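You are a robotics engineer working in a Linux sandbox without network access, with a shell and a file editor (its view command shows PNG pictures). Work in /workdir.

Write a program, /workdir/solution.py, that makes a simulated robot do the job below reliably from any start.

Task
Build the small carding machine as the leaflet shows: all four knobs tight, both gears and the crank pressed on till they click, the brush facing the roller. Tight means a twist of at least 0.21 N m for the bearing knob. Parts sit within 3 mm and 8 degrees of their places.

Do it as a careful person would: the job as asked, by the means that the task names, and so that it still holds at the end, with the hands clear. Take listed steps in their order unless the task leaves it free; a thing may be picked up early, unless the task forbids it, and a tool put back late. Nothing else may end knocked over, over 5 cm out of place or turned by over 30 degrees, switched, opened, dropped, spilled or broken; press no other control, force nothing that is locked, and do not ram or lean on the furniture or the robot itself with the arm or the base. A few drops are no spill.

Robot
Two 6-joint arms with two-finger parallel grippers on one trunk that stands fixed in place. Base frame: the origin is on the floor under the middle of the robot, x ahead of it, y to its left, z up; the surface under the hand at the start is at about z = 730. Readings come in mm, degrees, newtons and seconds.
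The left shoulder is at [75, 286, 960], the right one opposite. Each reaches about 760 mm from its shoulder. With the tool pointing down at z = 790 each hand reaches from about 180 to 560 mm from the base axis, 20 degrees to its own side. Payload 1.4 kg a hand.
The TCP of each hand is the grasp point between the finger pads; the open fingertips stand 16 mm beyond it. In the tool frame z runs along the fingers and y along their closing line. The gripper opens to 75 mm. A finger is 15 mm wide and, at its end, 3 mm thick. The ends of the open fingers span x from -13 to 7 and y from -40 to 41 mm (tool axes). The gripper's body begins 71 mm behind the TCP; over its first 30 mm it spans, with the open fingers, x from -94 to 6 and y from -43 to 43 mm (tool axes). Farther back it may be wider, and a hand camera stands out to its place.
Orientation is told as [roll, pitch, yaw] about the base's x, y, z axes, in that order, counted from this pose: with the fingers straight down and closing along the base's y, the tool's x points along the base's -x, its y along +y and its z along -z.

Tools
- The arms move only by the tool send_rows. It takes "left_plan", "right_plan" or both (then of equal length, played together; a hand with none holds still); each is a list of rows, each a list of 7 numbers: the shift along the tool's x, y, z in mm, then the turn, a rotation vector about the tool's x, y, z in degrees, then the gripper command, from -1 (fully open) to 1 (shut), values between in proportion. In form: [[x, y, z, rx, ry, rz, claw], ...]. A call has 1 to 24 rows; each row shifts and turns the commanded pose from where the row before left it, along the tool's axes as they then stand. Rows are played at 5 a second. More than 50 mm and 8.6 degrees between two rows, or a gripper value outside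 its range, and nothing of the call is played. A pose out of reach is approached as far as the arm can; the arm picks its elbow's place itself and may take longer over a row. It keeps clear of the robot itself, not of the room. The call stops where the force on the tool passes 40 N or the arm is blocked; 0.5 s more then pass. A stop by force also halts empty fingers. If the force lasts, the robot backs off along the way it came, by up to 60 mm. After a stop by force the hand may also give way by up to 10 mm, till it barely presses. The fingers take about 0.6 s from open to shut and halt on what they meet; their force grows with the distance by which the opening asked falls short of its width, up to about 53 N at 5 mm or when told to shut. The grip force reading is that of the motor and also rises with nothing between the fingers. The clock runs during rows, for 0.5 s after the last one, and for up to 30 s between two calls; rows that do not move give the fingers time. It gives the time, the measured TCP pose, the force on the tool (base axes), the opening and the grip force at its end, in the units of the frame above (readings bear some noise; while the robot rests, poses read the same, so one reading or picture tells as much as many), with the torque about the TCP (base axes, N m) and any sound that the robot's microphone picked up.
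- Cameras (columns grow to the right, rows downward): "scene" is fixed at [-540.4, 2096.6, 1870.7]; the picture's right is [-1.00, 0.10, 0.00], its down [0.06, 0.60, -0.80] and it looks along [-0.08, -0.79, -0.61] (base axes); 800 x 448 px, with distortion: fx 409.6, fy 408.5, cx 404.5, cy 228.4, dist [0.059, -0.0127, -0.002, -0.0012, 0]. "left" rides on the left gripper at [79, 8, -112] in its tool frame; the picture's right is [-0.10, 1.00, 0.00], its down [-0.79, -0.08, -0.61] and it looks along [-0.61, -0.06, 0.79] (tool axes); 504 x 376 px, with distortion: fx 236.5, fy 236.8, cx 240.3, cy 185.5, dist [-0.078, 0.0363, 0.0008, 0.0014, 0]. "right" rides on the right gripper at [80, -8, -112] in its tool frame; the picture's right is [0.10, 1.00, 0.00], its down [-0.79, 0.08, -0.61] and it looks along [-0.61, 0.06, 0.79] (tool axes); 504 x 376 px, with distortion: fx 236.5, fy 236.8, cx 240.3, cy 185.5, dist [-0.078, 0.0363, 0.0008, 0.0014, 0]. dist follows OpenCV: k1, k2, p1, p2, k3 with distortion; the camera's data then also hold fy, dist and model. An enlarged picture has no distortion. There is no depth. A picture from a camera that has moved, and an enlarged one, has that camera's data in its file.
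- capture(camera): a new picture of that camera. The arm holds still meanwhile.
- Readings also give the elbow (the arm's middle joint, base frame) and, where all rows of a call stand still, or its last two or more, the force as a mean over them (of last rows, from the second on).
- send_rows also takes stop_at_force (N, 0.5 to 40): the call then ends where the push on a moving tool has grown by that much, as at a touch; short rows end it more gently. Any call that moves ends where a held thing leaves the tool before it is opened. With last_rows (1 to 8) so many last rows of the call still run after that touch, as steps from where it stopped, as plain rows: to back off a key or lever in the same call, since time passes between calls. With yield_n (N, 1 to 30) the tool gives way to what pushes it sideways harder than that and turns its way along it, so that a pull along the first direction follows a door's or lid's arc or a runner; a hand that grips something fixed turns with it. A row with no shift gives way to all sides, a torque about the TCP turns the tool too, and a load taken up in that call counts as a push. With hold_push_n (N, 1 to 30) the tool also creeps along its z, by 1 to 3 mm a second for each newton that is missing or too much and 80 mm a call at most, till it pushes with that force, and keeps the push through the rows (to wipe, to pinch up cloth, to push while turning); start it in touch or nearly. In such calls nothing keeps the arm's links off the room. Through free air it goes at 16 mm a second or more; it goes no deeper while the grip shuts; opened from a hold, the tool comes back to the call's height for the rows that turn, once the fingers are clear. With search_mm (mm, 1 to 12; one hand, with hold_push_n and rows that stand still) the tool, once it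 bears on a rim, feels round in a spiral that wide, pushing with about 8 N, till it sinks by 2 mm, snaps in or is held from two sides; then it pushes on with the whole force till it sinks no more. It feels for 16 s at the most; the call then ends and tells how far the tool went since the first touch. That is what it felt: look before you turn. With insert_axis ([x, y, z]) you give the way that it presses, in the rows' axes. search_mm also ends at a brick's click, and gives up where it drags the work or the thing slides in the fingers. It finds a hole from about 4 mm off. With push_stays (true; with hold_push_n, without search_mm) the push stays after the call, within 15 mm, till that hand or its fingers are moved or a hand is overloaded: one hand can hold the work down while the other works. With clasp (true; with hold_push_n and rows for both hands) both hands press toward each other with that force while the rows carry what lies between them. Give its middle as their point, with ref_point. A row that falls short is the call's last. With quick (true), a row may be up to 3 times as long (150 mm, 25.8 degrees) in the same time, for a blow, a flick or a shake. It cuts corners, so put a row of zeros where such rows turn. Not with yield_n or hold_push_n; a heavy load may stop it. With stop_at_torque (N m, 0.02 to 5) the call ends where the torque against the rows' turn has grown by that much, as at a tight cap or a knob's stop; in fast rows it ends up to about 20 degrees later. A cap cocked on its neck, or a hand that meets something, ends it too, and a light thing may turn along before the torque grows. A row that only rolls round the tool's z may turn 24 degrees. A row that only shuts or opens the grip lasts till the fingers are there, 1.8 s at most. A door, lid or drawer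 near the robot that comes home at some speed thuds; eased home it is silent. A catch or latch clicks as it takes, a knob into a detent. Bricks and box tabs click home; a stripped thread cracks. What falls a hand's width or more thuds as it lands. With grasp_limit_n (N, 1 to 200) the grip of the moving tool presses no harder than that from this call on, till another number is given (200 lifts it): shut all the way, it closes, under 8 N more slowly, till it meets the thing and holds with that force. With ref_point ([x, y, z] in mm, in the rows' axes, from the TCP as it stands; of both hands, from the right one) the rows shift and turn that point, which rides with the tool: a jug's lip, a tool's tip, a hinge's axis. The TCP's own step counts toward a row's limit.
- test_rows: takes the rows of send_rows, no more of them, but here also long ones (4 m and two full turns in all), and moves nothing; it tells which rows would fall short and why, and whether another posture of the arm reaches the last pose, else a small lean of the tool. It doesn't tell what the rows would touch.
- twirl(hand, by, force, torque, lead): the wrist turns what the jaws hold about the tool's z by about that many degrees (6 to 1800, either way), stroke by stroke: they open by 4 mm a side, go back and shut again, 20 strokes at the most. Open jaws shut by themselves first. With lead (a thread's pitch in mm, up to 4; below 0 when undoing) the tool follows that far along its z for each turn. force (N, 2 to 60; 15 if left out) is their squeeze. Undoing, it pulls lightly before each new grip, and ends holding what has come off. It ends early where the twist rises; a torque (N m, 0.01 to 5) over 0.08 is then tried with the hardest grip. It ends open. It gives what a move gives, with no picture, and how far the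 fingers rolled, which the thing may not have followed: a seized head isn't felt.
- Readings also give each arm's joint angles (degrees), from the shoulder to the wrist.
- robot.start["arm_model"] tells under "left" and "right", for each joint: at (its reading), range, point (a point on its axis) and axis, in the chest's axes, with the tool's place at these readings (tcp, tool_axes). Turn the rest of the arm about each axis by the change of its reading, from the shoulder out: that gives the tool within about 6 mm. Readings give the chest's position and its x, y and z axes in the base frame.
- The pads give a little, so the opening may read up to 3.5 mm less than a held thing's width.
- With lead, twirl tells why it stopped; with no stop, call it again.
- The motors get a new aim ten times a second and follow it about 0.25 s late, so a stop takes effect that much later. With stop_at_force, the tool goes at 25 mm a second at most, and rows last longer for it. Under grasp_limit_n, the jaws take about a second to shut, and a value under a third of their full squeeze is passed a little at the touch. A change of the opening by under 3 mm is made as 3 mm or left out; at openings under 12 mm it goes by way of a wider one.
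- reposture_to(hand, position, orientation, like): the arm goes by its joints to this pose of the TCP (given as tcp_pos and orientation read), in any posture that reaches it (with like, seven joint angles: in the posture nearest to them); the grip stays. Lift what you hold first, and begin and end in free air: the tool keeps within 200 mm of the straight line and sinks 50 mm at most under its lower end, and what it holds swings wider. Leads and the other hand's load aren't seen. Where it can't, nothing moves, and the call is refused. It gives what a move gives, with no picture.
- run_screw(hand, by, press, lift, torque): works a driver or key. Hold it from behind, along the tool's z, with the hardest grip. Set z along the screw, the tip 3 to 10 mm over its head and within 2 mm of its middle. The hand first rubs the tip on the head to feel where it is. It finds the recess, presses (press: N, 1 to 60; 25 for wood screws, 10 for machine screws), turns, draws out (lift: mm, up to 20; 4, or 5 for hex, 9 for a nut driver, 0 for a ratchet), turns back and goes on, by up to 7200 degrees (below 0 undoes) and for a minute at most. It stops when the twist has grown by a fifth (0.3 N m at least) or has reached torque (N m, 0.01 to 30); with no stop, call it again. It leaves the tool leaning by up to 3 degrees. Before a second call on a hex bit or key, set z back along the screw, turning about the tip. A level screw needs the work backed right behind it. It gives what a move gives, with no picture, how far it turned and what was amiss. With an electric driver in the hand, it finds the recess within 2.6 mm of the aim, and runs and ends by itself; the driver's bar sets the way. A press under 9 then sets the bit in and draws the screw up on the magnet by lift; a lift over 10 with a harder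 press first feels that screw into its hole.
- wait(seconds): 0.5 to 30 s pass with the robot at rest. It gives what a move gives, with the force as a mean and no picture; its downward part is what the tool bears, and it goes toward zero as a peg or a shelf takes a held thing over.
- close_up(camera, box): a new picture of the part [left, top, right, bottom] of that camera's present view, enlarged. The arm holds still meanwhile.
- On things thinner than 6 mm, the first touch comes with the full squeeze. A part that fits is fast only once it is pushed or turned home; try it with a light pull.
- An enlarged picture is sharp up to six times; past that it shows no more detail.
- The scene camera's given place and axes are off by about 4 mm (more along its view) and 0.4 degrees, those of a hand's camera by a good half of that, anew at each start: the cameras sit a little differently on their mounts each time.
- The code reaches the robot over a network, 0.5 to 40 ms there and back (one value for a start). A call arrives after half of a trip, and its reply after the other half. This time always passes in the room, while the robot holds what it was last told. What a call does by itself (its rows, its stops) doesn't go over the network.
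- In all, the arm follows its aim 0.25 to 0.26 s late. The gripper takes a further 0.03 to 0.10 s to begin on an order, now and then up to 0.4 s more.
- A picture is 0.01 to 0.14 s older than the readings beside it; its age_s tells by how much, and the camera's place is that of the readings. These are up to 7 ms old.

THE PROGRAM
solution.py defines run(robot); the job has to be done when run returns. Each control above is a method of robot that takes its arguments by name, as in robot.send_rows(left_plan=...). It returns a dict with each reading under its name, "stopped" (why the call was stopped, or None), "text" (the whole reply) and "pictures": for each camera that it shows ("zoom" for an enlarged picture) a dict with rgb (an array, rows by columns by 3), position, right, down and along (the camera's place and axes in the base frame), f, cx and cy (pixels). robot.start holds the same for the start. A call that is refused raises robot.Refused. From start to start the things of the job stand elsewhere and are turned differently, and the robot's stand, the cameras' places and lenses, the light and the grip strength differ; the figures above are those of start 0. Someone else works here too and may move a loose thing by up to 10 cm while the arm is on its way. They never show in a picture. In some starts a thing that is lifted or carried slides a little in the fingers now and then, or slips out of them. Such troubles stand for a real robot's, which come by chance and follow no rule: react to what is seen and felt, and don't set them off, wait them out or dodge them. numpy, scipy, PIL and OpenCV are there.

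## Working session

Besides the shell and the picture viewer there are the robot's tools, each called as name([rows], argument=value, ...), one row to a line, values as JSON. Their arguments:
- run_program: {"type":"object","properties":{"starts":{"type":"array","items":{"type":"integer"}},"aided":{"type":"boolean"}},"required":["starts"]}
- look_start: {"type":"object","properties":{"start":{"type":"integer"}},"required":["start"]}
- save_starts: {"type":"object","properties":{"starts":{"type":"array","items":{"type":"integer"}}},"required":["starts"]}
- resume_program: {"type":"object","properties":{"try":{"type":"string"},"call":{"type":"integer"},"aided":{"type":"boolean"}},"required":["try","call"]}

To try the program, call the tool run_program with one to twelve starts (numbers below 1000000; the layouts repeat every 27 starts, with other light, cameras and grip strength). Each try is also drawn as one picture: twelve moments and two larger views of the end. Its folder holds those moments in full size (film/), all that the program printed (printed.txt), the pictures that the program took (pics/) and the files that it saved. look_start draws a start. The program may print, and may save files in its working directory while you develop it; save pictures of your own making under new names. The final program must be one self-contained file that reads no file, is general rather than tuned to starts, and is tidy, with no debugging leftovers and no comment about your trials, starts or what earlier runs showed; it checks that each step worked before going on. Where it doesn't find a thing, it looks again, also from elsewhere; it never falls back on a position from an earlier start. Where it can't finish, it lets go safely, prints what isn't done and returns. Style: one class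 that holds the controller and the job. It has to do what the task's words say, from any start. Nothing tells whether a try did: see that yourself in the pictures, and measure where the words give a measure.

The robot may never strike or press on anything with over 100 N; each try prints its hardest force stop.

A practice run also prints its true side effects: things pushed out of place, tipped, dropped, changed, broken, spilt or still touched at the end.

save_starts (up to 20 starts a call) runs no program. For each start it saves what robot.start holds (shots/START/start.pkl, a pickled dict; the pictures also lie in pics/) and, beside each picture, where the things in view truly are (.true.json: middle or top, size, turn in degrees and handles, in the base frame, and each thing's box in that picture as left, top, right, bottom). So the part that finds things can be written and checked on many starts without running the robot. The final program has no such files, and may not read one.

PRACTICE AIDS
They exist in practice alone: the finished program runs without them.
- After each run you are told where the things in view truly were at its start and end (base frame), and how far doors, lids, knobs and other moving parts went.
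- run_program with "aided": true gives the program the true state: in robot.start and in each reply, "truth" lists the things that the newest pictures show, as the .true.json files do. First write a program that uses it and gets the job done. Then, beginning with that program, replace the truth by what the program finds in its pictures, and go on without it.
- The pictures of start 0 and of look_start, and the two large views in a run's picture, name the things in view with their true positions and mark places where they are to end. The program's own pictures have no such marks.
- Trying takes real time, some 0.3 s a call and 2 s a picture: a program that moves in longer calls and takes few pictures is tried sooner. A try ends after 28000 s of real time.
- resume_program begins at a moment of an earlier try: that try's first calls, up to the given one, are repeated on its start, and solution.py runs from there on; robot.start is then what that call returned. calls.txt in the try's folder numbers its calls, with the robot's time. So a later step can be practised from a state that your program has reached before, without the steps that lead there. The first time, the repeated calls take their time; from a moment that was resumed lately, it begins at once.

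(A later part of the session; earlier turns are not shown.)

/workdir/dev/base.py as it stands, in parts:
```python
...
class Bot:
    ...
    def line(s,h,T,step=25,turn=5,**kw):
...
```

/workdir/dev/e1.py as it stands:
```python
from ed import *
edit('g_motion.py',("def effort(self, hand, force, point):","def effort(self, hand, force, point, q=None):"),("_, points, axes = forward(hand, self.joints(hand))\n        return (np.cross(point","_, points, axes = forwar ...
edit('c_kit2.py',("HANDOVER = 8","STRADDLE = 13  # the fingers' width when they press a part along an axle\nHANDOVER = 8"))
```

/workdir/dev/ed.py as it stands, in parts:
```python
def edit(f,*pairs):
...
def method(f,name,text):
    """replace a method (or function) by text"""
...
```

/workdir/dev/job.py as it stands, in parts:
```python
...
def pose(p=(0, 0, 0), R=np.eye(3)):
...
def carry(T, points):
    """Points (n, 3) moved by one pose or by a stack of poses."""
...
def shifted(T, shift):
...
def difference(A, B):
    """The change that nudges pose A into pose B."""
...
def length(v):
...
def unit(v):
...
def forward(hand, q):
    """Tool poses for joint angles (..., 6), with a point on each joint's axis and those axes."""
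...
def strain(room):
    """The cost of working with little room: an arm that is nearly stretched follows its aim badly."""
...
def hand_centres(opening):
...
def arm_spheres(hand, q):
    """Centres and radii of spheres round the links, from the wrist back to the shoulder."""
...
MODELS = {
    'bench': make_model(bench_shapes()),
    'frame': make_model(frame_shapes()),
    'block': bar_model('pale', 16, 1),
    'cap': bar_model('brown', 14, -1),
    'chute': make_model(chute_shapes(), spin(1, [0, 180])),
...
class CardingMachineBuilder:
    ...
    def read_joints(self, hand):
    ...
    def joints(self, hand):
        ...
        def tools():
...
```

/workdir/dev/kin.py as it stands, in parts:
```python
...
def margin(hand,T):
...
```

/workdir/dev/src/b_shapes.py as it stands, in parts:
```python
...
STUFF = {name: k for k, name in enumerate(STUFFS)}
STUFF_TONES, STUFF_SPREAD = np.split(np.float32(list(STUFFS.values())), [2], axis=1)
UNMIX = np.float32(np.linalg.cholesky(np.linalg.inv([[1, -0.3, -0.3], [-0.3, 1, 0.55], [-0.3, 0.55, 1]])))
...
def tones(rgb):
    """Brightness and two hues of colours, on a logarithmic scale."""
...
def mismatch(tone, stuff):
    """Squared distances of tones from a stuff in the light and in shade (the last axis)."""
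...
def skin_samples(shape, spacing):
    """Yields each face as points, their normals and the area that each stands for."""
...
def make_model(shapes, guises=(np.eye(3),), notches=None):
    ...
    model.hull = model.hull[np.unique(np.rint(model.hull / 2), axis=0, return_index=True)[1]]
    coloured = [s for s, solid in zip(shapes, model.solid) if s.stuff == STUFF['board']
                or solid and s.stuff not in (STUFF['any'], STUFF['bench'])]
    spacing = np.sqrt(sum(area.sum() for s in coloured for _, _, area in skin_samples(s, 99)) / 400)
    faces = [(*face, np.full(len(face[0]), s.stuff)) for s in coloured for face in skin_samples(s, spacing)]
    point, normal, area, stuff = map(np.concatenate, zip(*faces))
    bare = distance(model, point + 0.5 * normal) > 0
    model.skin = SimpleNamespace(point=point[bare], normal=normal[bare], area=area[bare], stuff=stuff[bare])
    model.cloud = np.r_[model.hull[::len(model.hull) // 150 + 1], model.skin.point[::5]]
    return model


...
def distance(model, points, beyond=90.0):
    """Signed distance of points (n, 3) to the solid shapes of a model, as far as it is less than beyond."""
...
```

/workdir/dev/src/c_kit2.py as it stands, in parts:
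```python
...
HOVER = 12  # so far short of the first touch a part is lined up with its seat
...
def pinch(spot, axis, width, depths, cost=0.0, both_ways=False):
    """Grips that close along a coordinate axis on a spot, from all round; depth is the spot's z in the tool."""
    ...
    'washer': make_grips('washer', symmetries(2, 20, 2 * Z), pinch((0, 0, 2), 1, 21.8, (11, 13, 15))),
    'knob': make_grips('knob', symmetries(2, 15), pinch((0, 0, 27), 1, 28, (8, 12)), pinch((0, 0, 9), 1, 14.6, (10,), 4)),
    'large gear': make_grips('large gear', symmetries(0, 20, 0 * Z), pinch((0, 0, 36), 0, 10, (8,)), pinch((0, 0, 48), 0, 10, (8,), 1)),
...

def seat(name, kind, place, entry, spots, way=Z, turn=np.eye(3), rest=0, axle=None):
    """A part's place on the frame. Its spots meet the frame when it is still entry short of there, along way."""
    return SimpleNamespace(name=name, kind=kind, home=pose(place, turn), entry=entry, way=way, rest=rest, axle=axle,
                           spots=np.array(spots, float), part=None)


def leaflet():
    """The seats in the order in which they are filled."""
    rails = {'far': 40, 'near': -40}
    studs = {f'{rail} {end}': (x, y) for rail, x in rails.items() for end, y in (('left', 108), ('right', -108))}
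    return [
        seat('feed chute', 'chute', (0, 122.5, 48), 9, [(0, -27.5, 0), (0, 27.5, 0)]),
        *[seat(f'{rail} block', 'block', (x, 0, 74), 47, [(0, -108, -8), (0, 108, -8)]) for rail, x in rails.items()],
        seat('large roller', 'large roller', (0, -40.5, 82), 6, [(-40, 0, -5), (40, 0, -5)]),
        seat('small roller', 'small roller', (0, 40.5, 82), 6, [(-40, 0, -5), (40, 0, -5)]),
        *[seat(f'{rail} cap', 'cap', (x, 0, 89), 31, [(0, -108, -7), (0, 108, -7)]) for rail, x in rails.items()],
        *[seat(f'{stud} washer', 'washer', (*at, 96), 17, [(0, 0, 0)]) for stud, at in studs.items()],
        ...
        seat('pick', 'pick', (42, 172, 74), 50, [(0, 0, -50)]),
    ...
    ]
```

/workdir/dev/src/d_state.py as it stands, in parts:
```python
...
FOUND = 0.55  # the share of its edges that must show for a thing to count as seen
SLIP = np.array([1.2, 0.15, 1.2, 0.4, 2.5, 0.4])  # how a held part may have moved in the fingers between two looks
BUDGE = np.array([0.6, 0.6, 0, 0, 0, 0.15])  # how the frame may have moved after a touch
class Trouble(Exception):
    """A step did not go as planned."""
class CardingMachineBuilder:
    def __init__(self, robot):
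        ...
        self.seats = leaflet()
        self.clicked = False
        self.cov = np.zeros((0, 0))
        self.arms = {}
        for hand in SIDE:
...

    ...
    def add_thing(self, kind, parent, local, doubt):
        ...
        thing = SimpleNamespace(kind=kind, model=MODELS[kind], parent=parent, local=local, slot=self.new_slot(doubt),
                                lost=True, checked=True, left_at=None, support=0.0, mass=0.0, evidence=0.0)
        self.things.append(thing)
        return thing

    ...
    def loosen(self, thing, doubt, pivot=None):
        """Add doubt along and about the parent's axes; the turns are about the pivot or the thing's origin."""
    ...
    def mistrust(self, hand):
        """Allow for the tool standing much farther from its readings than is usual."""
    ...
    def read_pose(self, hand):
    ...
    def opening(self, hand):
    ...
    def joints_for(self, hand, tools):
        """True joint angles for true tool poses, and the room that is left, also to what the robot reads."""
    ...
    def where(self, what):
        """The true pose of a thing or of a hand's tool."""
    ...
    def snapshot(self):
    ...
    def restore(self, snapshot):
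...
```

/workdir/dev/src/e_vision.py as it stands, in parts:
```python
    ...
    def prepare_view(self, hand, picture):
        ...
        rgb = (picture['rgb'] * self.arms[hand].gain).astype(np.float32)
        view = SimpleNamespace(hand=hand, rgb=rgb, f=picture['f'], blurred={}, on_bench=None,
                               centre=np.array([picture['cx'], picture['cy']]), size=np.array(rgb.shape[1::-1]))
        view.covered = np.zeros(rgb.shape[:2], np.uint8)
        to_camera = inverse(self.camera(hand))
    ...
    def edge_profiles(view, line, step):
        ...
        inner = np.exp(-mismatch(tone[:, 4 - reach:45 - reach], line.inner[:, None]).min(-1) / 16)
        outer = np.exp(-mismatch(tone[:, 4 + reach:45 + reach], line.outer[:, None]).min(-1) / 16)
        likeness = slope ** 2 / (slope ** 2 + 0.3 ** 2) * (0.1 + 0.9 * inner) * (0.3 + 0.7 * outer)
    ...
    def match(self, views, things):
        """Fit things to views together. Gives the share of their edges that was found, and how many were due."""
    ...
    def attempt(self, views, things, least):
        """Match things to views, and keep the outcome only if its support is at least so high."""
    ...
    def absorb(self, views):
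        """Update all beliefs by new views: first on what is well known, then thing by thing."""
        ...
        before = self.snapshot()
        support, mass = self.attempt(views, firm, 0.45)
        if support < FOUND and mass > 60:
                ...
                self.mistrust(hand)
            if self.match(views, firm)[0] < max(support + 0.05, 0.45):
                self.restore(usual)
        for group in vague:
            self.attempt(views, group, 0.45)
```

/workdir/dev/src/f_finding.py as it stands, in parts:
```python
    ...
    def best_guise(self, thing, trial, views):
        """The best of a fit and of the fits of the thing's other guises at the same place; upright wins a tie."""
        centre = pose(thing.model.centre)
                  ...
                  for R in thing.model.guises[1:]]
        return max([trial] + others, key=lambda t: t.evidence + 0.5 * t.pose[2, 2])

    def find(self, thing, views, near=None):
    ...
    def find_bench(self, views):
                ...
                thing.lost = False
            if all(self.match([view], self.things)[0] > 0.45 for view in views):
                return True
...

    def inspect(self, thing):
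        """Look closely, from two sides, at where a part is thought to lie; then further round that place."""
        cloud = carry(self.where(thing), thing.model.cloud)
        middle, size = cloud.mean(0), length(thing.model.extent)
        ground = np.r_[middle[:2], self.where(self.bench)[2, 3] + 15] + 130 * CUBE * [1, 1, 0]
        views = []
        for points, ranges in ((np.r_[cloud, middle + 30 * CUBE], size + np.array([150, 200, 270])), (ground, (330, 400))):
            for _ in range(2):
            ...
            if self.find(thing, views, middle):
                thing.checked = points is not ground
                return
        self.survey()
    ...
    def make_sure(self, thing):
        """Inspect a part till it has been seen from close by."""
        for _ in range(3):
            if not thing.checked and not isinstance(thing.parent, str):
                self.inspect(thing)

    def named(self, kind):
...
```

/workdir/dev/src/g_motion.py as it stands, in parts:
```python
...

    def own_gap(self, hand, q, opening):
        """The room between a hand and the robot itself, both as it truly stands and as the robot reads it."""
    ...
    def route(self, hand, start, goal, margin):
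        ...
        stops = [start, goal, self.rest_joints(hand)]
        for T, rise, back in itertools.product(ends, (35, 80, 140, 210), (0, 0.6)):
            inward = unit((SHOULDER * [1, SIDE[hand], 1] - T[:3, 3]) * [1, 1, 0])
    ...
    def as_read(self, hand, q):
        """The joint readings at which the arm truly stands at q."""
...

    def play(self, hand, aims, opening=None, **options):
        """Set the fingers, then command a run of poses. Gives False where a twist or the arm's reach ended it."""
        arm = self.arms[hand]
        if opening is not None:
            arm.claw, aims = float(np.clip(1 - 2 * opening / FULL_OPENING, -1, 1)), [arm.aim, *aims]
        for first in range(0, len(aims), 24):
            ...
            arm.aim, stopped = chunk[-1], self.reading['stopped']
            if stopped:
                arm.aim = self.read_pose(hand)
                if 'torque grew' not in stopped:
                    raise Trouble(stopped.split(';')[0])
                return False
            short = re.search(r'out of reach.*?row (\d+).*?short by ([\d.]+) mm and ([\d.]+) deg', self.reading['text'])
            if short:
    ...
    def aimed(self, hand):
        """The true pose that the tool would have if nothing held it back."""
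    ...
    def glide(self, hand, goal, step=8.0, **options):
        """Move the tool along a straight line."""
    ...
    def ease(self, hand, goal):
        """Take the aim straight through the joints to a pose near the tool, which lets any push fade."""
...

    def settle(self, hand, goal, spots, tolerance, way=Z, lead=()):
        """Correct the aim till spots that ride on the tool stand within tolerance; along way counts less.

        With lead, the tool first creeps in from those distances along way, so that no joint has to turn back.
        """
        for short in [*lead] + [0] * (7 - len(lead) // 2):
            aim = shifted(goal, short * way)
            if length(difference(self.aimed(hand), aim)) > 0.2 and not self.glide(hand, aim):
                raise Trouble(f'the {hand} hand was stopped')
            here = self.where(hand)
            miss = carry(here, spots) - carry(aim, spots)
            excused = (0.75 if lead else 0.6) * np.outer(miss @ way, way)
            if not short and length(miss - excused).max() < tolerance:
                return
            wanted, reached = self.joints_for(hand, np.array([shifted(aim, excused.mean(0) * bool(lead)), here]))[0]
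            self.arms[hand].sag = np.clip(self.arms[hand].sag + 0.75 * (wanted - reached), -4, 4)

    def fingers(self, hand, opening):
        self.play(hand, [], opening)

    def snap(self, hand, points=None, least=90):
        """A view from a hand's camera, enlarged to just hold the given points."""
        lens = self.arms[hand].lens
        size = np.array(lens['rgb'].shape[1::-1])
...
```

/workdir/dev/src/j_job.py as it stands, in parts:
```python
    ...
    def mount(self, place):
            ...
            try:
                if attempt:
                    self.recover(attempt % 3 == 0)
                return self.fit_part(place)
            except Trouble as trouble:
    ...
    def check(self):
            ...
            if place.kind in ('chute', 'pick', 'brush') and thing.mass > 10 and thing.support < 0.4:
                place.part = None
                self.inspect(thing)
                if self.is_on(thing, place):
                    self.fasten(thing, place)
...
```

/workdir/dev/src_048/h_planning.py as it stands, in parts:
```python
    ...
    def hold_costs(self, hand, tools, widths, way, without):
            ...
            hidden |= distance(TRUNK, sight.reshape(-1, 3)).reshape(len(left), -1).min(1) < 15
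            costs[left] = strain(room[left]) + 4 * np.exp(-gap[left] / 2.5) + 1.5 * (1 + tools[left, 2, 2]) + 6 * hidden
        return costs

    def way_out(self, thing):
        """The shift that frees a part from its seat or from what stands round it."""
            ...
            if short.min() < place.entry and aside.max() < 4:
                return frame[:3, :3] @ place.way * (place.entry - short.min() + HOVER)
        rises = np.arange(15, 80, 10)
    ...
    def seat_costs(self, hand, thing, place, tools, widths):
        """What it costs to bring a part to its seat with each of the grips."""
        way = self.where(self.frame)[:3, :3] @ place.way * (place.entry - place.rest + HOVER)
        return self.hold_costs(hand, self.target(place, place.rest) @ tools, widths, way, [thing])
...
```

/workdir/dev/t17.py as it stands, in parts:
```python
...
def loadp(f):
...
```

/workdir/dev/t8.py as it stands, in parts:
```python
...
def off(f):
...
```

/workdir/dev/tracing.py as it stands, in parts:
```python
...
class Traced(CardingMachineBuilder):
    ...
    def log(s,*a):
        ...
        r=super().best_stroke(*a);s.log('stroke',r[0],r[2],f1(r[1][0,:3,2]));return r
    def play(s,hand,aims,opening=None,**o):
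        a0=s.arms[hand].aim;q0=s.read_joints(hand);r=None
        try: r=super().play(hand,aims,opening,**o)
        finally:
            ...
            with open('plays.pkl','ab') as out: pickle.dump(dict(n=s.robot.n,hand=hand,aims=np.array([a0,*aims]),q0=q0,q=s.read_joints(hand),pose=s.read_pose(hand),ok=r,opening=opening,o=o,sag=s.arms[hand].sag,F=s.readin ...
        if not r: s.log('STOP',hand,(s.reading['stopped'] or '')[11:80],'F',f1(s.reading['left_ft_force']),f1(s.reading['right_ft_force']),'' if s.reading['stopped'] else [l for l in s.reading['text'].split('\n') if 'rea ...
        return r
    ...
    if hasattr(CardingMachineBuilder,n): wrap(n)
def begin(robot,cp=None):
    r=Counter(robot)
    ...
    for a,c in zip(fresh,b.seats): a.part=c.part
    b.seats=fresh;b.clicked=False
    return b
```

```bash
cd /workdir; echo "== guises"; grep -h "guises" runs/051_start*/log.txt | awk '{$1="";$2="";print}' | sort -k2,2 | awk 'NR%2==0' | cut -c1-110 | head -70; echo "== stops"; grep "STOP" runs/051_start12/log.txt | cut -c1-200
```

```text
== guises
  guises block *19.8(11.1) 3.0(-0.6) 3.2(-5.2) 2.6(-0.8)
  guises block *24.5(-0.2) 7.7(0.2) 22.1(0.2) 7.1(0.0)
  guises block *35.3(12.3) 5.2(3.6) 18.8(-1.4) 8.5(4.5)
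  guises block *37.9(16.2) 13.3(5.4) 16.4(-2.1) 14.4(5.4)
  guises block *39.7(12.5) 16.2(3.9) 23.9(-0.4) 14.9(5.9)
  guises block *45.7(20.8) 8.2(4.4) 19.5(-2.2) 16.7(8.4)
  guises block *49.4(26.9) 18.7(10.2) 18.3(-1.2) 19.2(9.9)
  guises block *55.9(27.4) 19.9(10.5) 23.8(-0.1) 21.3(15.9)
  guises block *58.8(22.6) 22.3(10.9) 30.4(0.0) 16.3(4.5)
  guises block *62.7(34.8) 33.8(18.6) 24.9(0.3) 29.0(13.9)
  guises block *80.7(43.7) 34.2(17.2) 33.5(-0.1) 25.0(12.6)
  guises block *92.2(44.0) 31.9(14.8) 43.4(-0.0) 11.2(19.1)
  guises block *95.0(50.2) 32.4(16.7) 34.7(-2.2) 32.3(16.2)
  guises block *95.2(56.8) 30.9(19.1) 29.1(-1.4) 39.1(25.9)
  guises block *98.7(55.9) 36.2(18.8) 37.1(-0.5) 56.3(32.0)
  guises block 20.6(0.1) 19.6(7.2) *42.7(17.2) 15.6(5.1)
  guises block 31.0(0.0) 23.8(10.3) *56.1(23.5) 22.4(6.4)
  guises block 32.7(-0.1) 20.8(9.9) *61.9(25.3) 16.3(5.7)
  guises block 37.1(11.5) *47.6(28.1) 30.7(7.8) 17.4(0.0)
  guises cap *15.2(0.0) -2.6(-1.4) 7.4(-2.8) 3.6(-0.5)
  guises cap *17.2(0.0) 1.7(0.1) 16.3(2.5) 0.4(-1.1)
  guises cap *19.0(0.0) 8.2(-0.4) 19.1(-0.5) 7.8(-0.1)
  guises cap *19.8(0.0) 6.7(0.2) 18.7(-0.5) 4.4(-0.5)
  guises cap *23.4(0.0) 1.1(0.4) 23.9(-0.3) 9.6(1.2)
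  guises cap *25.2(0.0) -0.1(-1.2) 23.1(-3.5) 4.0(-1.8)
  guises cap *27.3(0.0) 2.0(-2.6) 14.5(-6.7) 1.6(-2.7)
  guises cap *29.3(0.0) 18.7(-1.3) 22.2(-4.3) 16.9(-1.8)
  guises cap *32.6(0.0) 0.5(-5.7) 16.8(-12.4) -0.8(-6.1)
  guises cap *33.5(1.8) 12.9(-3.0) 27.0(-3.4) 12.6(-2.8)
  guises cap *35.2(0.0) 2.5(-2.6) 25.4(-6.9) 13.2(-3.3)
  guises cap *36.5(13.1) 12.1(-2.3) 14.2(-6.9) 17.1(2.6)
  guises cap *37.8(0.0) 2.6(-3.1) 33.1(-1.5) 13.8(0.7)
  guises cap *41.9(9.0) 21.8(15.4) 33.3(20.7) 15.1(10.7)
  guises cap *44.3(6.1) 6.3(-2.6) 35.2(-2.3) 5.1(-2.2)
  guises cap *46.3(3.4) 13.4(-1.6) 30.7(-6.6) 17.8(-1.9)
  guises cap *47.1(8.1) 11.7(-0.2) 12.9(-1.1) 7.2(-1.9)
  guises cap *50.3(5.8) 6.9(-3.4) 31.1(-8.5) 2.8(-3.6)
  guises cap 17.9(-7.1) 10.8(-2.7) *30.0(4.1) 14.1(0.9)
  guises cap 18.9(0.0) 4.9(4.7) *28.3(10.0) 2.3(4.1)
  guises cap 22.1(0.0) 10.1(0.2) *23.9(0.0) 13.9(-0.3)
  guises cap 28.0(0.0) 5.8(4.3) *32.3(5.8) 9.8(2.7)
  guises chute *39.0(0.0) 17.3(0.0)
  guises chute *41.7(0.0) 13.2(0.0)
  guises chute *46.6(0.0) 23.4(0.0)
  guises chute *47.4(0.0) 18.5(0.0)
  guises chute *49.0(0.0) 22.9(0.0)
  guises chute *55.0(0.0) 15.6(0.0)
  guises chute *65.3(0.0) 14.3(0.0)
  guises chute *69.1(0.0) 16.2(0.0)
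  guises chute *71.5(0.0) 15.4(0.0)
  guises chute *82.3(0.0) 22.2(0.0)
  guises large roller *13.8(0.0) -5.9(0.0)
  guises large roller *15.8(0.0) -3.9(0.0)
  guises large roller *17.6(0.0) -4.8(0.0)
  guises small roller *13.3(0.0) -3.4(0.0)
  guises small roller *14.3(0.0) -1.0(0.0)
  guises small roller *18.7(0.0) -12.1(0.0)
  guises small roller *22.0(0.0) -14.0(0.0)
  guises small roller *8.7(0.0) -0.6(0.0)
== stops
 805  1027   STOP left row 8 (left hand): the torque grew by the amount asked; the commanded F [-0.4 0.5 0.4] [0.2 -0.5 -0.3]  q [11.8 40.7 77.1 32.2 101.9 24.3]
1003  1330   STOP right row 14 (right hand): the torque grew by the amount asked; the command F [0.8 -0.5 0.1] [1.9 0.9 1.1]  q [39.2 41.2 80.0 7.3 120.6 30.4]
1083  1478   STOP left row 13 (left hand): the torque grew by the amount asked; the commande F [1.8 1.5 1.3] [-0.1 0.0 0.4]  q [9.5 51.9 54.0 72.3 88.9 18.6]
1088  1483   STOP left row 4 (left hand): the torque grew by the amount asked; the commanded F [1.4 0.1 0.1] [0.5 -0.7 0.1]  q [5.5 38.7 77.3 61.9 89.3 96.2]
1428  2006   STOP right row 4 (right hand): the torque grew by the amount asked; the commande F [0.1 -0.2 0.7] [-3.4 -3.0 0.1]  q [36.3 51.0 52.0 54.5 76.2 -53.3]
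1613  2269   STOP right  F [-3.3 0.1 24.6] [-10.2 -1.2 2.9] ['right hand out of reach, approached as far as the arm can: row 3 (row 3: the arm would meet the other arm; short by 12.0 mm and 3.0 degree
1617  2277   STOP right  F [-2.0 1.1 24.4] [-10.1 -1.2 2.9] ['right hand out of reach, approached as far as the arm can: row 3 (row 3: the arm would meet the other arm; short by 22.0 mm and 4.0 degree
```

```bash
cd /workdir/dev; export PYTHONPATH=/workdir/dev:$PYTHONPATH; cat > t18.py <<'E'
from t17 import *
import re
M=[]
for f in sorted(glob.glob('/workdir/runs/051*/log.txt')):
    L=open(f).read().split('\n')
    for i,l in enumerate(L):
        m=re.search(r'settle (\w+) (\d+) miss \[(.*)\]',l)
        if m:
            v=np.array(m[3].split(),float).reshape(-1,3);M.append((length(v).max(),int(m[2]),f[14:27],l.strip()[:100]))
a=np.array([m[:2] for m in M]);print(len(a),np.bincount(a[:,1].astype(int)))
for m in M:
    if m[0]>4.5: print(m[2],m[3])
lag=[]
for f in sorted(glob.glob('/workdir/runs/052*/plays.pkl')):
    for p in loadp(f):
        if 'settle' in p['stack']: lag.append(length((p['aims'][-1]-p['pose'])[:3,3]))
print(np.percentile(lag,[50,90,99,100]))
E
python3 t18.py
```

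```text
985 [140 340 208 128  66  24  14  41  24]
051_start0/lo 316   448   settle left 7 miss [9.4 -7.6 -1.8]
051_start0/lo 383   533   settle left 7 miss [-0.9 3.6 -12.7 -1.1 3.9 -12.2]
051_start0/lo 793  1074   settle left 1 miss [-0.9 -1.2 5.4]
051_start0/lo 812  1106   settle right 1 miss [3.2 -0.3 4.0]
051_start0/lo 958  1289   settle left 0 miss [-0.1 -0.4 4.8]
051_start0/lo 999  1336   settle left 1 miss [-0.5 0.3 5.0]
051_start0/lo 1004  1344   settle left 0 miss [-0.6 0.3 4.9]
051_start0/lo 1006  1348   settle left 0 miss [0.1 1.2 5.2]
051_start0/lo 1022  1372   settle left 0 miss [0.1 0.3 4.5]
051_start0/lo 1024  1375   settle left 0 miss [0.1 -1.0 4.9]
051_start0/lo 1033  1388   settle left 1 miss [0.7 -0.2 5.0]
051_start0/lo 1037  1395   settle left 0 miss [-0.1 -1.8 4.4]
051_start12/l 173   240   settle left 7 miss [1.8 -9.5 18.4 1.7 -11.0 20.8]
051_start12/l 187   248   settle left 8 miss [1.8 -7.6 28.5 1.7 -9.0 29.9]
051_start12/l 202   269   settle left 7 miss [1.3 -7.8 20.7 1.1 -9.3 23.0]
051_start12/l 216   277   settle left 8 miss [3.0 -8.9 28.9 2.9 -10.4 30.5]
051_start12/l 231   297   settle left 7 miss [1.0 -8.9 20.7 0.8 -10.5 23.1]
051_start12/l 245   306   settle left 8 miss [3.3 -9.8 29.1 3.2 -11.5 31.0]
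051_start12/l 260   326   settle left 7 miss [0.7 -9.4 20.6 0.6 -11.3 22.7]
051_start12/l 274   335   settle left 8 miss [2.8 -11.2 29.1 2.7 -13.1 31.1]
051_start12/l 289   356   settle left 7 miss [0.6 -9.9 20.6 0.4 -11.7 22.8]
051_start12/l 303   364   settle left 8 miss [3.1 -11.8 29.5 2.9 -13.8 31.7]
051_start12/l 873  1120   settle right 7 miss [2.9 16.1 31.0]
051_start12/l 894  1152   settle right 3 miss [-0.9 -1.2 -4.3]
051_start12/l 921  1188   settle right 7 miss [-1.1 1.7 4.3]
051_start12/l 1058  1408   settle left 0 miss [0.2 0.7 -4.5]
051_start12/l 1149  1553   settle right 7 miss [-6.1 0.3 13.9]
051_start12/l 1337  1855   settle right 7 miss [4.2 4.5 6.8]
051_start12/l 1346  1865   settle right 7 miss [14.6 10.1 10.8]
051_start12/l 1355  1877   settle right 7 miss [-9.7 -6.5 10.7]
051_start12/l 1364  1888   settle right 7 miss [25.6 16.9 15.2]
051_start12/l 1374  1901   settle right 7 miss [-11.1 -7.3 9.7]
051_start16/l 730  1012   settle left 1 miss [1.2 -2.0 4.2]
051_start16/l 786  1104   settle left 0 miss [-0.4 1.4 -5.1]
051_start2/lo 275   362   settle left 7 miss [-3.7 1.0 -4.1 -3.6 0.9 -5.7]
051_start2/lo 289   370   settle left 8 miss [0.4 -0.4 5.7 0.5 -0.6 6.0]
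051_start2/lo 430   511   settle left 8 miss [-0.7 -1.3 4.3 -0.7 -1.3 4.2]
051_start2/lo 520   620   settle left 1 miss [-3.1 -0.2 4.2]
051_start3/lo 317   414   settle right 1 miss [2.0 1.7 4.3]
051_start3/lo 872  1204   settle left 1 miss [-0.8 -1.0 -4.9]
051_start3/lo 902  1279   settle right 0 miss [3.0 -0.3 3.6]
051_start3/lo 1031  1493   settle left 0 miss [-3.0 -2.5 2.3]
[2.18 3.77 6.25 7.03]
```

```bash
cd /workdir; cat dev/ed.py dev/t8.py dev/dbg.py | head -120; grep -n "TROUBLE" runs/051_start*/log.txt | cut -c10-170; sed -n 1,400p runs/051_start12/calls.txt | head -3
```

```text
def edit(f,*pairs):
    f='/workdir/dev/src/'+f;s=open(f).read()
    for a,b in pairs:
        assert s.count(a)==1,(s.count(a),a)
        s=s.replace(a,b)
    open(f,'w').write(s)
def method(f,name,text):
    """replace a method (or function) by text"""
    import re
    f='/workdir/dev/src/'+f;s=open(f).read()
    m=re.search(r'^( *)(@staticmethod\n *)?def '+name+r'\(',s,re.M);ind=m.group(1)
    e=re.search(r'^(?: {0,%d})(def |@|# -|class |[A-Z_]+ =)'%len(ind),s[m.end():],re.M)
    end=m.end()+e.start() if e else len(s)
    open(f,'w').write(s[:m.start()]+(text.strip('\n')+('\n\n' if ind else '\n\n\n') if text else '')+s[end:])
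from tracing import *
import glob
def off(f):
    b,x=load(glob.glob('/workdir/runs/'+f)[0]);fresh=leaflet()
    for a,c in zip(fresh,b.seats): a.part=c.part
    b.seats=fresh;return b
if __name__=='__main__':
  b=off('044*/cp_crank.pkl')
  for k in (17,18,19):
    place=b.seats[k];thing=b.named(place.kind)[0]
    ends=b.end_costs(thing,place);st=b.start_costs(thing);g=GRIPS[place.kind]
    for h in SIDE: print(place.name,h,np.isfinite(ends[h]).sum(),ends[h].min().round(1),np.isfinite(st[h]).sum())
    for i in range(3):
        r=b.plan(thing,st,ends);print('%.1f'%r[0].cost,*['%s w%.0f at%s z%s'%(h.hand,h.width,f1(h.tool[:3,3]),f1(h.tool[:3,2])) for h in r])
import sys,pickle,time,os,types
sys.path.insert(0,'/workdir/dev')
import job
from job import *
from sheet import sheet
np.set_printoptions(precision=2,suppress=True,linewidth=170)
def overlay(b,view,things=None,z=1,text=''):
    im=cv2.resize(np.clip(view.rgb,0,255).astype(np.uint8)[...,::-1],None,fx=z,fy=z)
    cs,_=cv2.findContours(cv2.resize(view.covered,None,fx=z,fy=z),cv2.RETR_LIST,cv2.CHAIN_APPROX_NONE);cv2.drawContours(im,cs,-1,(120,0,120),1)
    for t in things or [t for t in b.things if not t.lost]:
        l=b.outline(view,t,3/z)
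        if l is None: continue
        lk,pl=b.edge_profiles(view,l,.5);hit=(lk*(np.abs(pl)<1.5)).max(1)
        for u,h in zip(l.pixel,hit):
            im[int((u[1]+.5)*z),int((u[0]+.5)*z)]=(255,255,0) if h>.25 else (255,0,255)
    im=np.ascontiguousarray(im[::-1,::-1]);cv2.putText(im,text,(4,im.shape[0]-6),0,.45,(0,255,255),1)
    return im
def save(b,f,**extra):
    r=b.robot;b.robot=None;ms=[t.model for t in b.things]
    for t in b.things: t.model=None
    d={k:v for k,v in b.__dict__.items() if not callable(v) and k!='trials'};d['reading']={k:v for k,v in b.reading.items() if k!='pictures'}
    pickle.dump((d,extra),open(f,'wb'));b.robot=r
    for t,m in zip(b.things,ms): t.model=m
def load(f,robot=None,cls=None):
    d,extra=pickle.load(open(f,'rb'));b=object.__new__(cls or CardingMachineBuilder);b.__dict__.update(d);b.robot=robot
    for t in b.things: t.model=MODELS[t.kind]
    return b,types.SimpleNamespace(**extra)
start0/log.txt:220: 291   399   TROUBLE stopped in row 12 (left hand): the arm was blocked
start0/log.txt:239: 301   421   TROUBLE the left hand was stopped
start0/log.txt:1087:1526  2127   TROUBLE the large gear is not seen in its place
start12/log.txt:179: 311   379   TROUBLE the large roller does not go in
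start12/log.txt:274: 463   564    TROUBLE stopped in row 1 (right hand): the arm was blocked
start12/log.txt:592: 924  1193   TROUBLE the far right knob is not seen on its stud
start12/log.txt:734:1151  1558   TROUBLE stopped in row 8 (right hand): the force on the tool passed its limit at 40 N (the readings are from after the stop)
start12/log.txt:755:1182  1614   TROUBLE the near right knob is not seen on its stud
start12/log.txt:792:1235  1698    TROUBLE the grip on the knob missed
start12/log.txt:864:1376  1906   TROUBLE stopped in row 8 (right hand): the force on the tool passed its limit at 40 N (the readings are from after the stop)
start12/log.txt:1017:1620  2281   TROUBLE the small gear does not click
start12/log.txt:1155:1854  2602    TROUBLE stopped in row 1 (right hand): the arm was blocked
start12/log.txt:1188:1892  2667   TROUBLE the brush is not seen in the fingers
start16/log.txt:164: 196   242   TROUBLE the small roller is not where it was
start16/log.txt:184: 214   277   TROUBLE the small roller is not where it was
start16/log.txt:204: 229   305   TROUBLE the small roller is not where it was
start16/log.txt:652: 806  1148   TROUBLE the knob is out of reach
start16/log.txt:664: 811  1161   TROUBLE the knob is out of reach
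start16/log.txt:676: 817  1179   TROUBLE the knob is out of reach
start16/log.txt:688: 823  1196   TROUBLE the knob is out of reach
start16/log.txt:700: 829  1214   TROUBLE the knob is out of reach
start16/log.txt:712: 835  1233   TROUBLE the knob is out of reach
start16/log.txt:714: 835  1233  TROUBLE the near right knob could not be fitted
start2/log.txt:651: 940  1150   TROUBLE the washer is out of reach
start2/log.txt:663: 947  1168   TROUBLE the washer is out of reach
start2/log.txt:675: 953  1188   TROUBLE the washer is out of reach
start2/log.txt:687: 959  1208   TROUBLE the washer is out of reach
start2/log.txt:699: 965  1228   TROUBLE the washer is out of reach
start2/log.txt:711: 971  1248   TROUBLE the washer is out of reach
start2/log.txt:713: 971  1248  TROUBLE the near right washer could not be fitted
start3/log.txt:107: 119   164   TROUBLE the block is not where it was
start3/log.txt:692: 919  1292   TROUBLE the knob is not seen in the fingers
start3/log.txt:891:1221  1721   TROUBLE the crank is not seen in the fingers
start3/log.txt:1004:1393  1970   TROUBLE the brush is not where it was
start5/log.txt:468: 621   822   TROUBLE the washer is not where it was
start5/log.txt:491: 637   867   TROUBLE the washer is not where it was
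start5/log.txt:514: 653   906   TROUBLE the washer is not where it was
start5/log.txt:537: 668   945   TROUBLE the washer is not where it was
start5/log.txt:560: 683   984   TROUBLE the washer is not where it was
start5/log.txt:583: 698  1024   TROUBLE the washer is not where it was
start5/log.txt:585: 698  1024  TROUBLE the far left washer could not be fitted
1 0.1 s close_up
2 0.1 s close_up
3 4.5 s send_rows
```

```bash
cd /workdir/dev; export PYTHONPATH=/workdir/dev:$PYTHONPATH; cp -r src src_052; cat > p1.py <<'E'
from ed import *
# a. glare
edit('b_shapes.py',("STUFF_TONES, STUFF_SPREAD =","SHINY = [STUFF['brass'], STUFF['steel']]\nSTUFF_TONES, STUFF_SPREAD ="),
 # i. dense cloud
 ("    model.cloud = np.r_[model.hull[::len(model.hull) // 150 + 1], model.skin.point[::5]]\n",
  """    dense = np.concatenate([face[0] for s, solid in zip(shapes, model.solid) if solid for face in skin_samples(s, 2.5)])
    dense = dense[distance(model, dense, 1.0) > -0.3]
    cells = np.floor(dense / max(spacing * 1.5, 4))
    model.cloud = np.r_[model.hull[::len(model.hull) // 100 + 1], dense[np.unique(cells, axis=0, return_index=True)[1]]]
"""))
edit('e_vision.py',("blurred={}, on_bench=None,\n","blurred={}, on_bench=None,\n                               glare=tones(GLARE * self.arms[hand].gain)[0],\n"),
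 ("        outer = np.exp(-mismatch(tone[:, 4 + reach","        inner[np.isin(line.inner, SHINY)[:, None] & (tone[:, 4 - reach:45 - reach, 0] > view.glare)] = 1\n        outer = np.exp(-mismatch(tone[:, 4 + reach"),
 ("""        for group in vague:
            self.attempt(views, group, 0.45)
""","""        for group in vague:
            self.attempt(views, group, LIKELY)

    def confirm(self, thing, views, doubt, pivot=None):
        \"\"\"Whether views bear out where a thing is thought to be, give or take a doubt that is widened if need be.\"\"\"
        start, trials = self.snapshot(), []
        for times in (1, 4, 8):
            self.restore(start)
            self.loosen(thing, times * np.array(doubt), pivot)
            if times > 1 and isinstance(thing.parent, str):
                self.mistrust(thing.parent)
            self.absorb(views)
            if thing.support > FOUND + 0.05 or thing.mass < 12 and not trials:
                return True
            trials.append((thing.support - 0.01 * times, thing.support, self.snapshot()))
        _, thing.support, state = max(trials, key=lambda trial: trial[0])
        self.restore(state)
        return thing.support > LIKELY
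"""),
 ("support, mass = self.attempt(views, firm, 0.45)","support, mass = self.attempt(views, firm, LIKELY)"),
 ("max(support + 0.05, 0.45)","max(support + 0.05, LIKELY)"))
edit('d_state.py',("SLIP = np.array(","LIKELY = 0.45  # the share that is enough where the thing is expected\nGLARE = 205  # from this brightness on, metal shows no colour\nSLIP = np.array("),
 ("        self.clicked = False\n","        self.clicked = False\n        self.whim = np.zeros(3)\n"),
 ("left_at=None, support=0.0, mass=0.0, evidence=0.0)","left_at=None, support=0.0, mass=0.0, evidence=0.0,\n                                margin=0.0)"))
# c. guises
edit('f_finding.py',('''        """The best of a fit and of the fits of the thing's other guises at the same place; upright wins a tie."""''',
 '''        """The best of a fit and of the fits of the thing's other guises at the same place, and by what margin."""'''),
 ("        return max([trial] + others, key=lambda t: t.evidence + 0.5 * t.pose[2, 2])\n",
  """        trials = [trial] + others
        merit = np.array([t.evidence + 0.5 * t.pose[2, 2] for t in trials])
        if thing.left_at:
            upward = (self.where(thing.left_at[0]) @ thing.left_at[1])[2, :3]
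            merit += [8 * (t.pose[2, :3] @ upward > 0.9) for t in trials]
        thing.margin = merit.max() - np.sort(np.r_[-np.inf, merit])[-2]
        return trials[merit.argmax()]
"""),
 ("""    def inspect(self, thing):
        \"\"\"Look closely, from two sides, at where a part is thought to lie; then further round that place.\"\"\"
""","""    def inspect(self, thing, views):
        \"\"\"Add close views, from two new sides, of where a part is thought to lie; then of what is round that place.\"\"\"
"""),
 ("        views = []\n        for points, ranges in","        for points, ranges in"),
 ("thing.checked = points is not ground\n","thing.checked = points is not ground and thing.margin > 8\n"),
 ("""        \"\"\"Inspect a part till it has been seen from close by.\"\"\"
        for _ in range(3):
            if not thing.checked and not isinstance(thing.parent, str):
                self.inspect(thing)
""","""        \"\"\"Inspect a part till it has been seen from close by, and it is clear which way up it lies.\"\"\"
        views = []
        for _ in range(3):
            if not thing.checked and not isinstance(thing.parent, str):
                self.inspect(thing, views)
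"""),
 ("self.match([view], self.things)[0] > 0.45","self.match([view], self.things)[0] > LIKELY"))
edit('j_job.py',("""                place.part = None
                self.inspect(thing)
""","""                place.part, thing.checked = None, False
                self.make_sure(thing)
"""),
 ("""            try:
                if attempt:
""","""            self.whim = 2 * attempt * unit(self.random.normal(size=3))
            try:
                if attempt:
"""))
# d. hover
edit('c_kit2.py',("rest=0, axle=None):","rest=0, axle=None, hover=HOVER):"),
 ("spots=np.array(spots, float), part=None)","hover=hover, spots=np.array(spots, float), part=None)"),
 ("(0, -40.5, 82), 6, [(-40, 0, -5), (40, 0, -5)])","(0, -40.5, 82), 6, [(-40, 0, -5), (40, 0, -5)], hover=54)"),
 ("(0, 40.5, 82), 6, [(-40, 0, -5), (40, 0, -5)])","(0, 40.5, 82), 6, [(-40, 0, -5), (40, 0, -5)], hover=26)"),
 ("pinch((0, 0, 9), 1, 14.6, (10,), 4)),","pinch((0, 0, 9), 1, 14.6, (10,), 4),\n                       pinch((0, 0, 16.5), 2, 33, (10,), 5)[:1], pinch((0, 0, 16.5), 2, 33, (14,), 6)[:1]),"))
edit('h_planning.py',("(place.entry - short.min() + HOVER)","(place.entry - short.min() + place.hover)"),
 ("(place.entry - place.rest + HOVER)","(place.entry - place.rest + place.hover)"),
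 ("            costs[left] = strain(room[left]) + 4 * np.exp(-gap[left] / 2.5) + 1.5 * (1 + tools[left, 2, 2]) + 6 * hidden\n",
  "            costs[left] = strain(room[left]) + 4 * np.exp(-gap[left] / 2.5) + 1.5 * (1 + tools[left, 2, 2]) + 6 * hidden\n            costs[left] += self.dislike(tools[left])\n"),
 ("    def way_out(self, thing):",'''    def dislike(self, tools):
        """A cost of tool poses that changes with each attempt, so that a choice that failed is not made again."""
        return length(self.whim) + unit(tools[..., :3, 2] + 0.7 * tools[..., :3, 0]) @ self.whim

    def way_out(self, thing):'''))
# e. settle
method('g_motion.py','settle','''
    def settle(self, hand, goal, spots, tolerance, way=Z, lead=()):
        """Correct the aim till spots that ride on the tool stand within tolerance; along way counts less.

        With lead, the tool first creeps in from those distances along way, so that no joint has to turn back.
        """
        arm, sag = self.arms[hand], self.arms[hand].sag
        for short in [*lead] + [0] * (7 - len(lead) // 2):
            aim = shifted(goal, short * way)
            if length(difference(self.aimed(hand), aim)) > 0.2 and not self.glide(hand, aim):
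                raise Trouble(f'the {hand} hand was stopped')
            here = self.where(hand)
            miss = carry(here, spots) - carry(aim, spots)
            excused = (0.75 if lead else 0.6) * np.outer(miss @ way, way)
            if not short and length(miss - excused).max() < tolerance:
                return
            if length((arm.aim - self.read_pose(hand))[:3, 3]) > 16 and length(miss).max() > 4:
                arm.sag = sag
                self.ease(hand, here)
                raise Trouble(f'the {hand} hand is held back')
            wanted, reached = self.joints_for(hand, np.array([shifted(aim, excused.mean(0) * bool(lead)), here]))[0]
            arm.sag = np.clip(arm.sag + 0.75 * (wanted - reached), -4, 4)
''')
edit('g_motion.py',("(35, 80, 140, 210), (0, 0.6))","(35, 80, 140, 210), (0, 0.6, 1.5))"),
 ("    def own_gap(self",'''    def read_shape(self, hand, q, opening=None, effort=0.0):
        """Like arm_shape, but where the robot takes the arm to be, which is what it guards itself by."""
        q = self.as_read(hand, q) + effort
        links, radii = arm_spheres(hand, q)
        centres = carry(forward(hand, q)[0], hand_centres(self.opening(hand) if opening is None else opening))
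        return np.concatenate([centres, links], -2), np.r_[HAND_SPHERES[:, 3], radii]

    def own_gap(self'''),
 ("""            if stopped:
                arm.aim = self.read_pose(hand)
                if 'torque grew' not in stopped:
""","""            if stopped:
                arm.aim = self.read_pose(hand)
                if 'row 1 ' in stopped and 'blocked' in stopped and again:
                    return self.play(hand, aims[first:][opening is not None:], again=False, **options)
                if 'torque grew' not in stopped:
"""),
 ("def play(self, hand, aims, opening=None, **options):","def play(self, hand, aims, opening=None, again=True, **options):"))
E
python3 p1.py; sed -n 262,276p /workdir/runs/051_start12/log.txt | cut -c1-220; sed -n 1146,1157p /workdir/runs/051_start12/log.txt | cut -c1-220;  sed -n 1000,1017p /workdir/runs/051_start12/log.txt | cut -c1-260
```

```text
 446   541   fingers right 0 -> 17.2
 448   542   look#71 r cam [-0.0 -0.5 -0.6] | frame 0.00/0  | cap 0.98/93 [0.3 0.6 0.1 0.1 -0.1 -0.6]
 448   542  plan cap 23.1 right at[-0.8 -17.7 9.0] z[0.0 -0.6 -0.8] left at[-0.0 -87.5 13.0] z[0.0 0.5 -0.9]
 448   542  > hand_over cap
 451   552   > grasp cap
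 452   553    fingers left 28 -> 27.9
 455   557    settle left 1 miss [0.0 -1.5 -0.9]
 457   557    look#72 lr cam [1.3 0.1 0.5] [1.7 -0.4 -0.1] | frame 0.86/98  | cap 0.92/176 [0.1 -0.1 0.0 0.7 -0.1 -0.5]
 458   560    settle left 1 miss [-0.1 -0.9 -0.4]
 460   560    look#73 lr cam [0.1 -0.5 -0.2] [0.1 -0.1 0.1] | frame 0.87/67  | cap 0.78/176 [0.4 0.0 -0.4 0.3 -0.1 -0.3]
 461   561    settle left 1 miss [0.2 -0.8 -1.5]
 462   563    fingers left 0 -> 17.2
 463   564    TROUBLE stopped in row 1 (right hand): the arm was blocked
 463   564    CHECKPOINT t2
 463   564  > recover
1838  2576   look#284 l cam [0.1 -0.3 -0.9] | frame 0.84/112  | brush 0.84/89 [0.6 0.3 -0.0 0.3 0.0 -0.4]
1838  2576  plan brush 12.9 left at[9.5 -0.4 -14.4] z[-1.0 0.0 0.0] right at[7.6 0.0 49.7] z[0.6 0.0 -0.8]
1838  2576  > hand_over brush
1842  2589   > grasp brush
1843  2590    fingers right 26 -> 26.0
1847  2597    settle right 2 miss [-0.9 -2.1 0.3]
1849  2597    look#285 lr cam [-1.3 -0.3 -0.2] [2.4 -0.1 -0.3] | frame 0.72/69  | brush 0.95/102 [0.0 0.2 0.2 -0.4 -0.8 0.2]
1851  2600    settle right 2 miss [0.7 -0.6 -1.2]
1853  2600    look#286 lr cam [-0.1 0.1 0.0] [0.1 0.2 -0.3] | frame 0.74/72  | brush 0.91/103 [-0.0 0.1 -0.1 -0.3 -0.0 0.1]
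1854  2602    TROUBLE stopped in row 1 (right hand): the arm was blocked
1854  2602    CHECKPOINT t9
1854  2602  > recover
1591  2240   fingers right 20 -> 20.4
1592  2241  > review small gear small gear
1594  2241   look#251 lr cam [-0.1 0.0 -0.1] [-0.2 0.9 -1.0] | frame 0.57/350  | small gear 0.69/63 [0.0 0.0 0.0 0.0 0.0 0.0]
1594  2241  offset short [6.7] entry 24 aside [0.6]
1594  2241  > press small gear small gear
1597  2248   fingers left 12 -> 11.8
1600  2252   look#252 l cam [-0.8 1.3 -1.0] | frame 0.77/128  | small gear 1.00/17 [-0.1 0.0 0.0 0.0 -0.2 -0.1]
1601  2253   fingers right 12 -> 12.5
1604  2260   look#253 r cam [0.4 -1.4 -2.3] | frame 0.78/182  | small gear 0.66/30 [-0.0 0.1 0.0 -0.0 -0.0 0.0]
1607  2262   settle left 3 miss [0.1 0.4 1.1]
1610  2265   settle right 3 miss [-2.7 0.4 -0.7]
1611  2267   bear left 25.0 z [0.1 -0.5 -0.9] effort [0.0 9.5 5.8 8.3 6.0 -0.8] F [-3.3 0.0 22.8] [-2.9 6.0 -10.7 2.1 0.7 -0.0]
1613  2269   STOP right  F [-3.3 0.1 24.6] [-10.2 -1.2 2.9] ['right hand out of reach, approached as far as the arm can: row 3 (row 3: the arm would meet the other arm; short by 12.0 mm and 3.0 degrees)'] q [58.2 44.0 122.9 -70.0 142.6 45.9]
1613  2269   bear right 27.0 z [1.0 0.1 -0.2] effort [-7.1 -1.5 -3.5 -8.8 9.7 -0.6] F [-10.2 -1.2 2.9] [2.7 -5.1 3.7 0.3 -1.1 -1.1]
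1615  2273   bear left 25.0 z [0.1 -0.5 -0.9] effort [0.0 9.5 5.8 8.2 5.8 -0.9] F [-2.9 0.9 23.0] [-1.8 3.7 -10.4 1.7 0.5 -0.1]
1617  2277   STOP right  F [-2.0 1.1 24.4] [-10.1 -1.2 2.9] ['right hand out of reach, approached as far as the arm can: row 3 (row 3: the arm would meet the other arm; short by 22.0 mm and 4.0 degrees)'] q [58.1 43.8 122.8 -69.2 142.7 45.8]
1617  2277   bear right 33.0 z [1.0 0.1 -0.2] effort [-8.7 -1.9 -4.2 -10.9 11.4 -0.8] F [-10.1 -1.2 2.9] [2.9 -5.8 3.5 -0.2 -0.9 -1.2]
1620  2281   TROUBLE the small gear does not click
```

```bash
cd /workdir/dev; export PYTHONPATH=/workdir/dev:$PYTHONPATH; cat > p2.py <<'E'
from ed import *
edit('g_motion.py',("""                if 'row 1 ' in stopped and 'blocked' in stopped and again:
                    return self.play(hand, aims[first:][opening is not None:], again=False, **options)
""","""                if again and not first and re.search('row 1 .*blocked', stopped):
                    return self.play(hand, asked, opening, False, **options)
"""),("""        arm = self.arms[hand]
        if opening is not None:
""","""        arm, asked = self.arms[hand], aims
        if opening is not None:
"""))
E
python3 p2.py; python3 build.py
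python3 - <<'E'
import re
s=open('tracing.py').read()
s=s.replace("def play(s,hand,aims,opening=None,**o):","def play(s,hand,aims,opening=None,again=True,**o):").replace("r=super().play(hand,aims,opening,**o)","r=super().play(hand,aims,opening,again,**o)")
s=s.replace("        if not r: s.log('STOP'","        if not again: s.log('REPLAYED',hand)\n        if not r: s.log('STOP'")
s=s.replace("    b.seats=fresh;b.clicked=False\n","    b.seats=fresh;b.clicked=False;defaults(b)\n")
s=s.replace("def begin(","def defaults(b):\n    b.__dict__.setdefault('whim',np.zeros(3))\n    for t in b.things: t.__dict__.setdefault('margin',0.0)\ndef begin(")
open('tracing.py','w').write(s)
s=open('t8.py').read().replace("b.seats=fresh;return b","b.seats=fresh;defaults(b);return b");open('t8.py','w').write(s)
E
cat > t19.py <<'E'
from t8 import *
for k,m in MODELS.items(): print(k,len(m.cloud),end='; ')
print()
for c in ('t2','t8','t9'):
    b=off('051_start12/cp_%s.pkl'%c)
    for name,fn in (('true',b.arm_shape),('read',b.read_shape)):
        L=fn('left',b.joints('left'));R=fn('right',b.joints('right'))
        if c=='t8' and name=='read':
            q=b.joints('right')-b.read_joints('right')
            R=fn('right',np.array([58.2,44.0,122.9,-70.0,142.6,45.9])+q,None,0.45*np.array([-7.1,-1.5,-3.5,-8.8,9.7,-0.6]))
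        D=cdist(L[0],R[0])-L[1][:,None]-R[1];i,j=np.unravel_index(D.argmin(),D.shape)
        big=D[L[1]>9][:,R[1]>9].min()
        print(c,name,'gap %.1f'%D.min(),'radii',L[1][i],R[1][j],i,j,'bulk %.1f'%big)
E
python3 t19.py
```

```text
bench 2294; frame 174; block 160; cap 158; chute 192; small roller 173; large roller 168; washer 82; knob 152; large gear 204; small gear 156; crank 238; pick 166; brush 218; 
t2 true gap 23.1 radii 17.0 19.0 75 70 bulk 23.1
t2 read gap -10.3 radii 17.0 13.0 76 50 bulk -10.3
t8 true gap 66.5 radii 12.5 13.0 49 50 bulk 66.5
t8 read gap 29.8 radii 16.0 9.5 63 34 bulk 29.8
t9 true gap 41.6 radii 3.2 1.8 16 4 bulk 94.1
t9 read gap 52.5 radii 17.0 1.8 76 1 bulk 78.0
```

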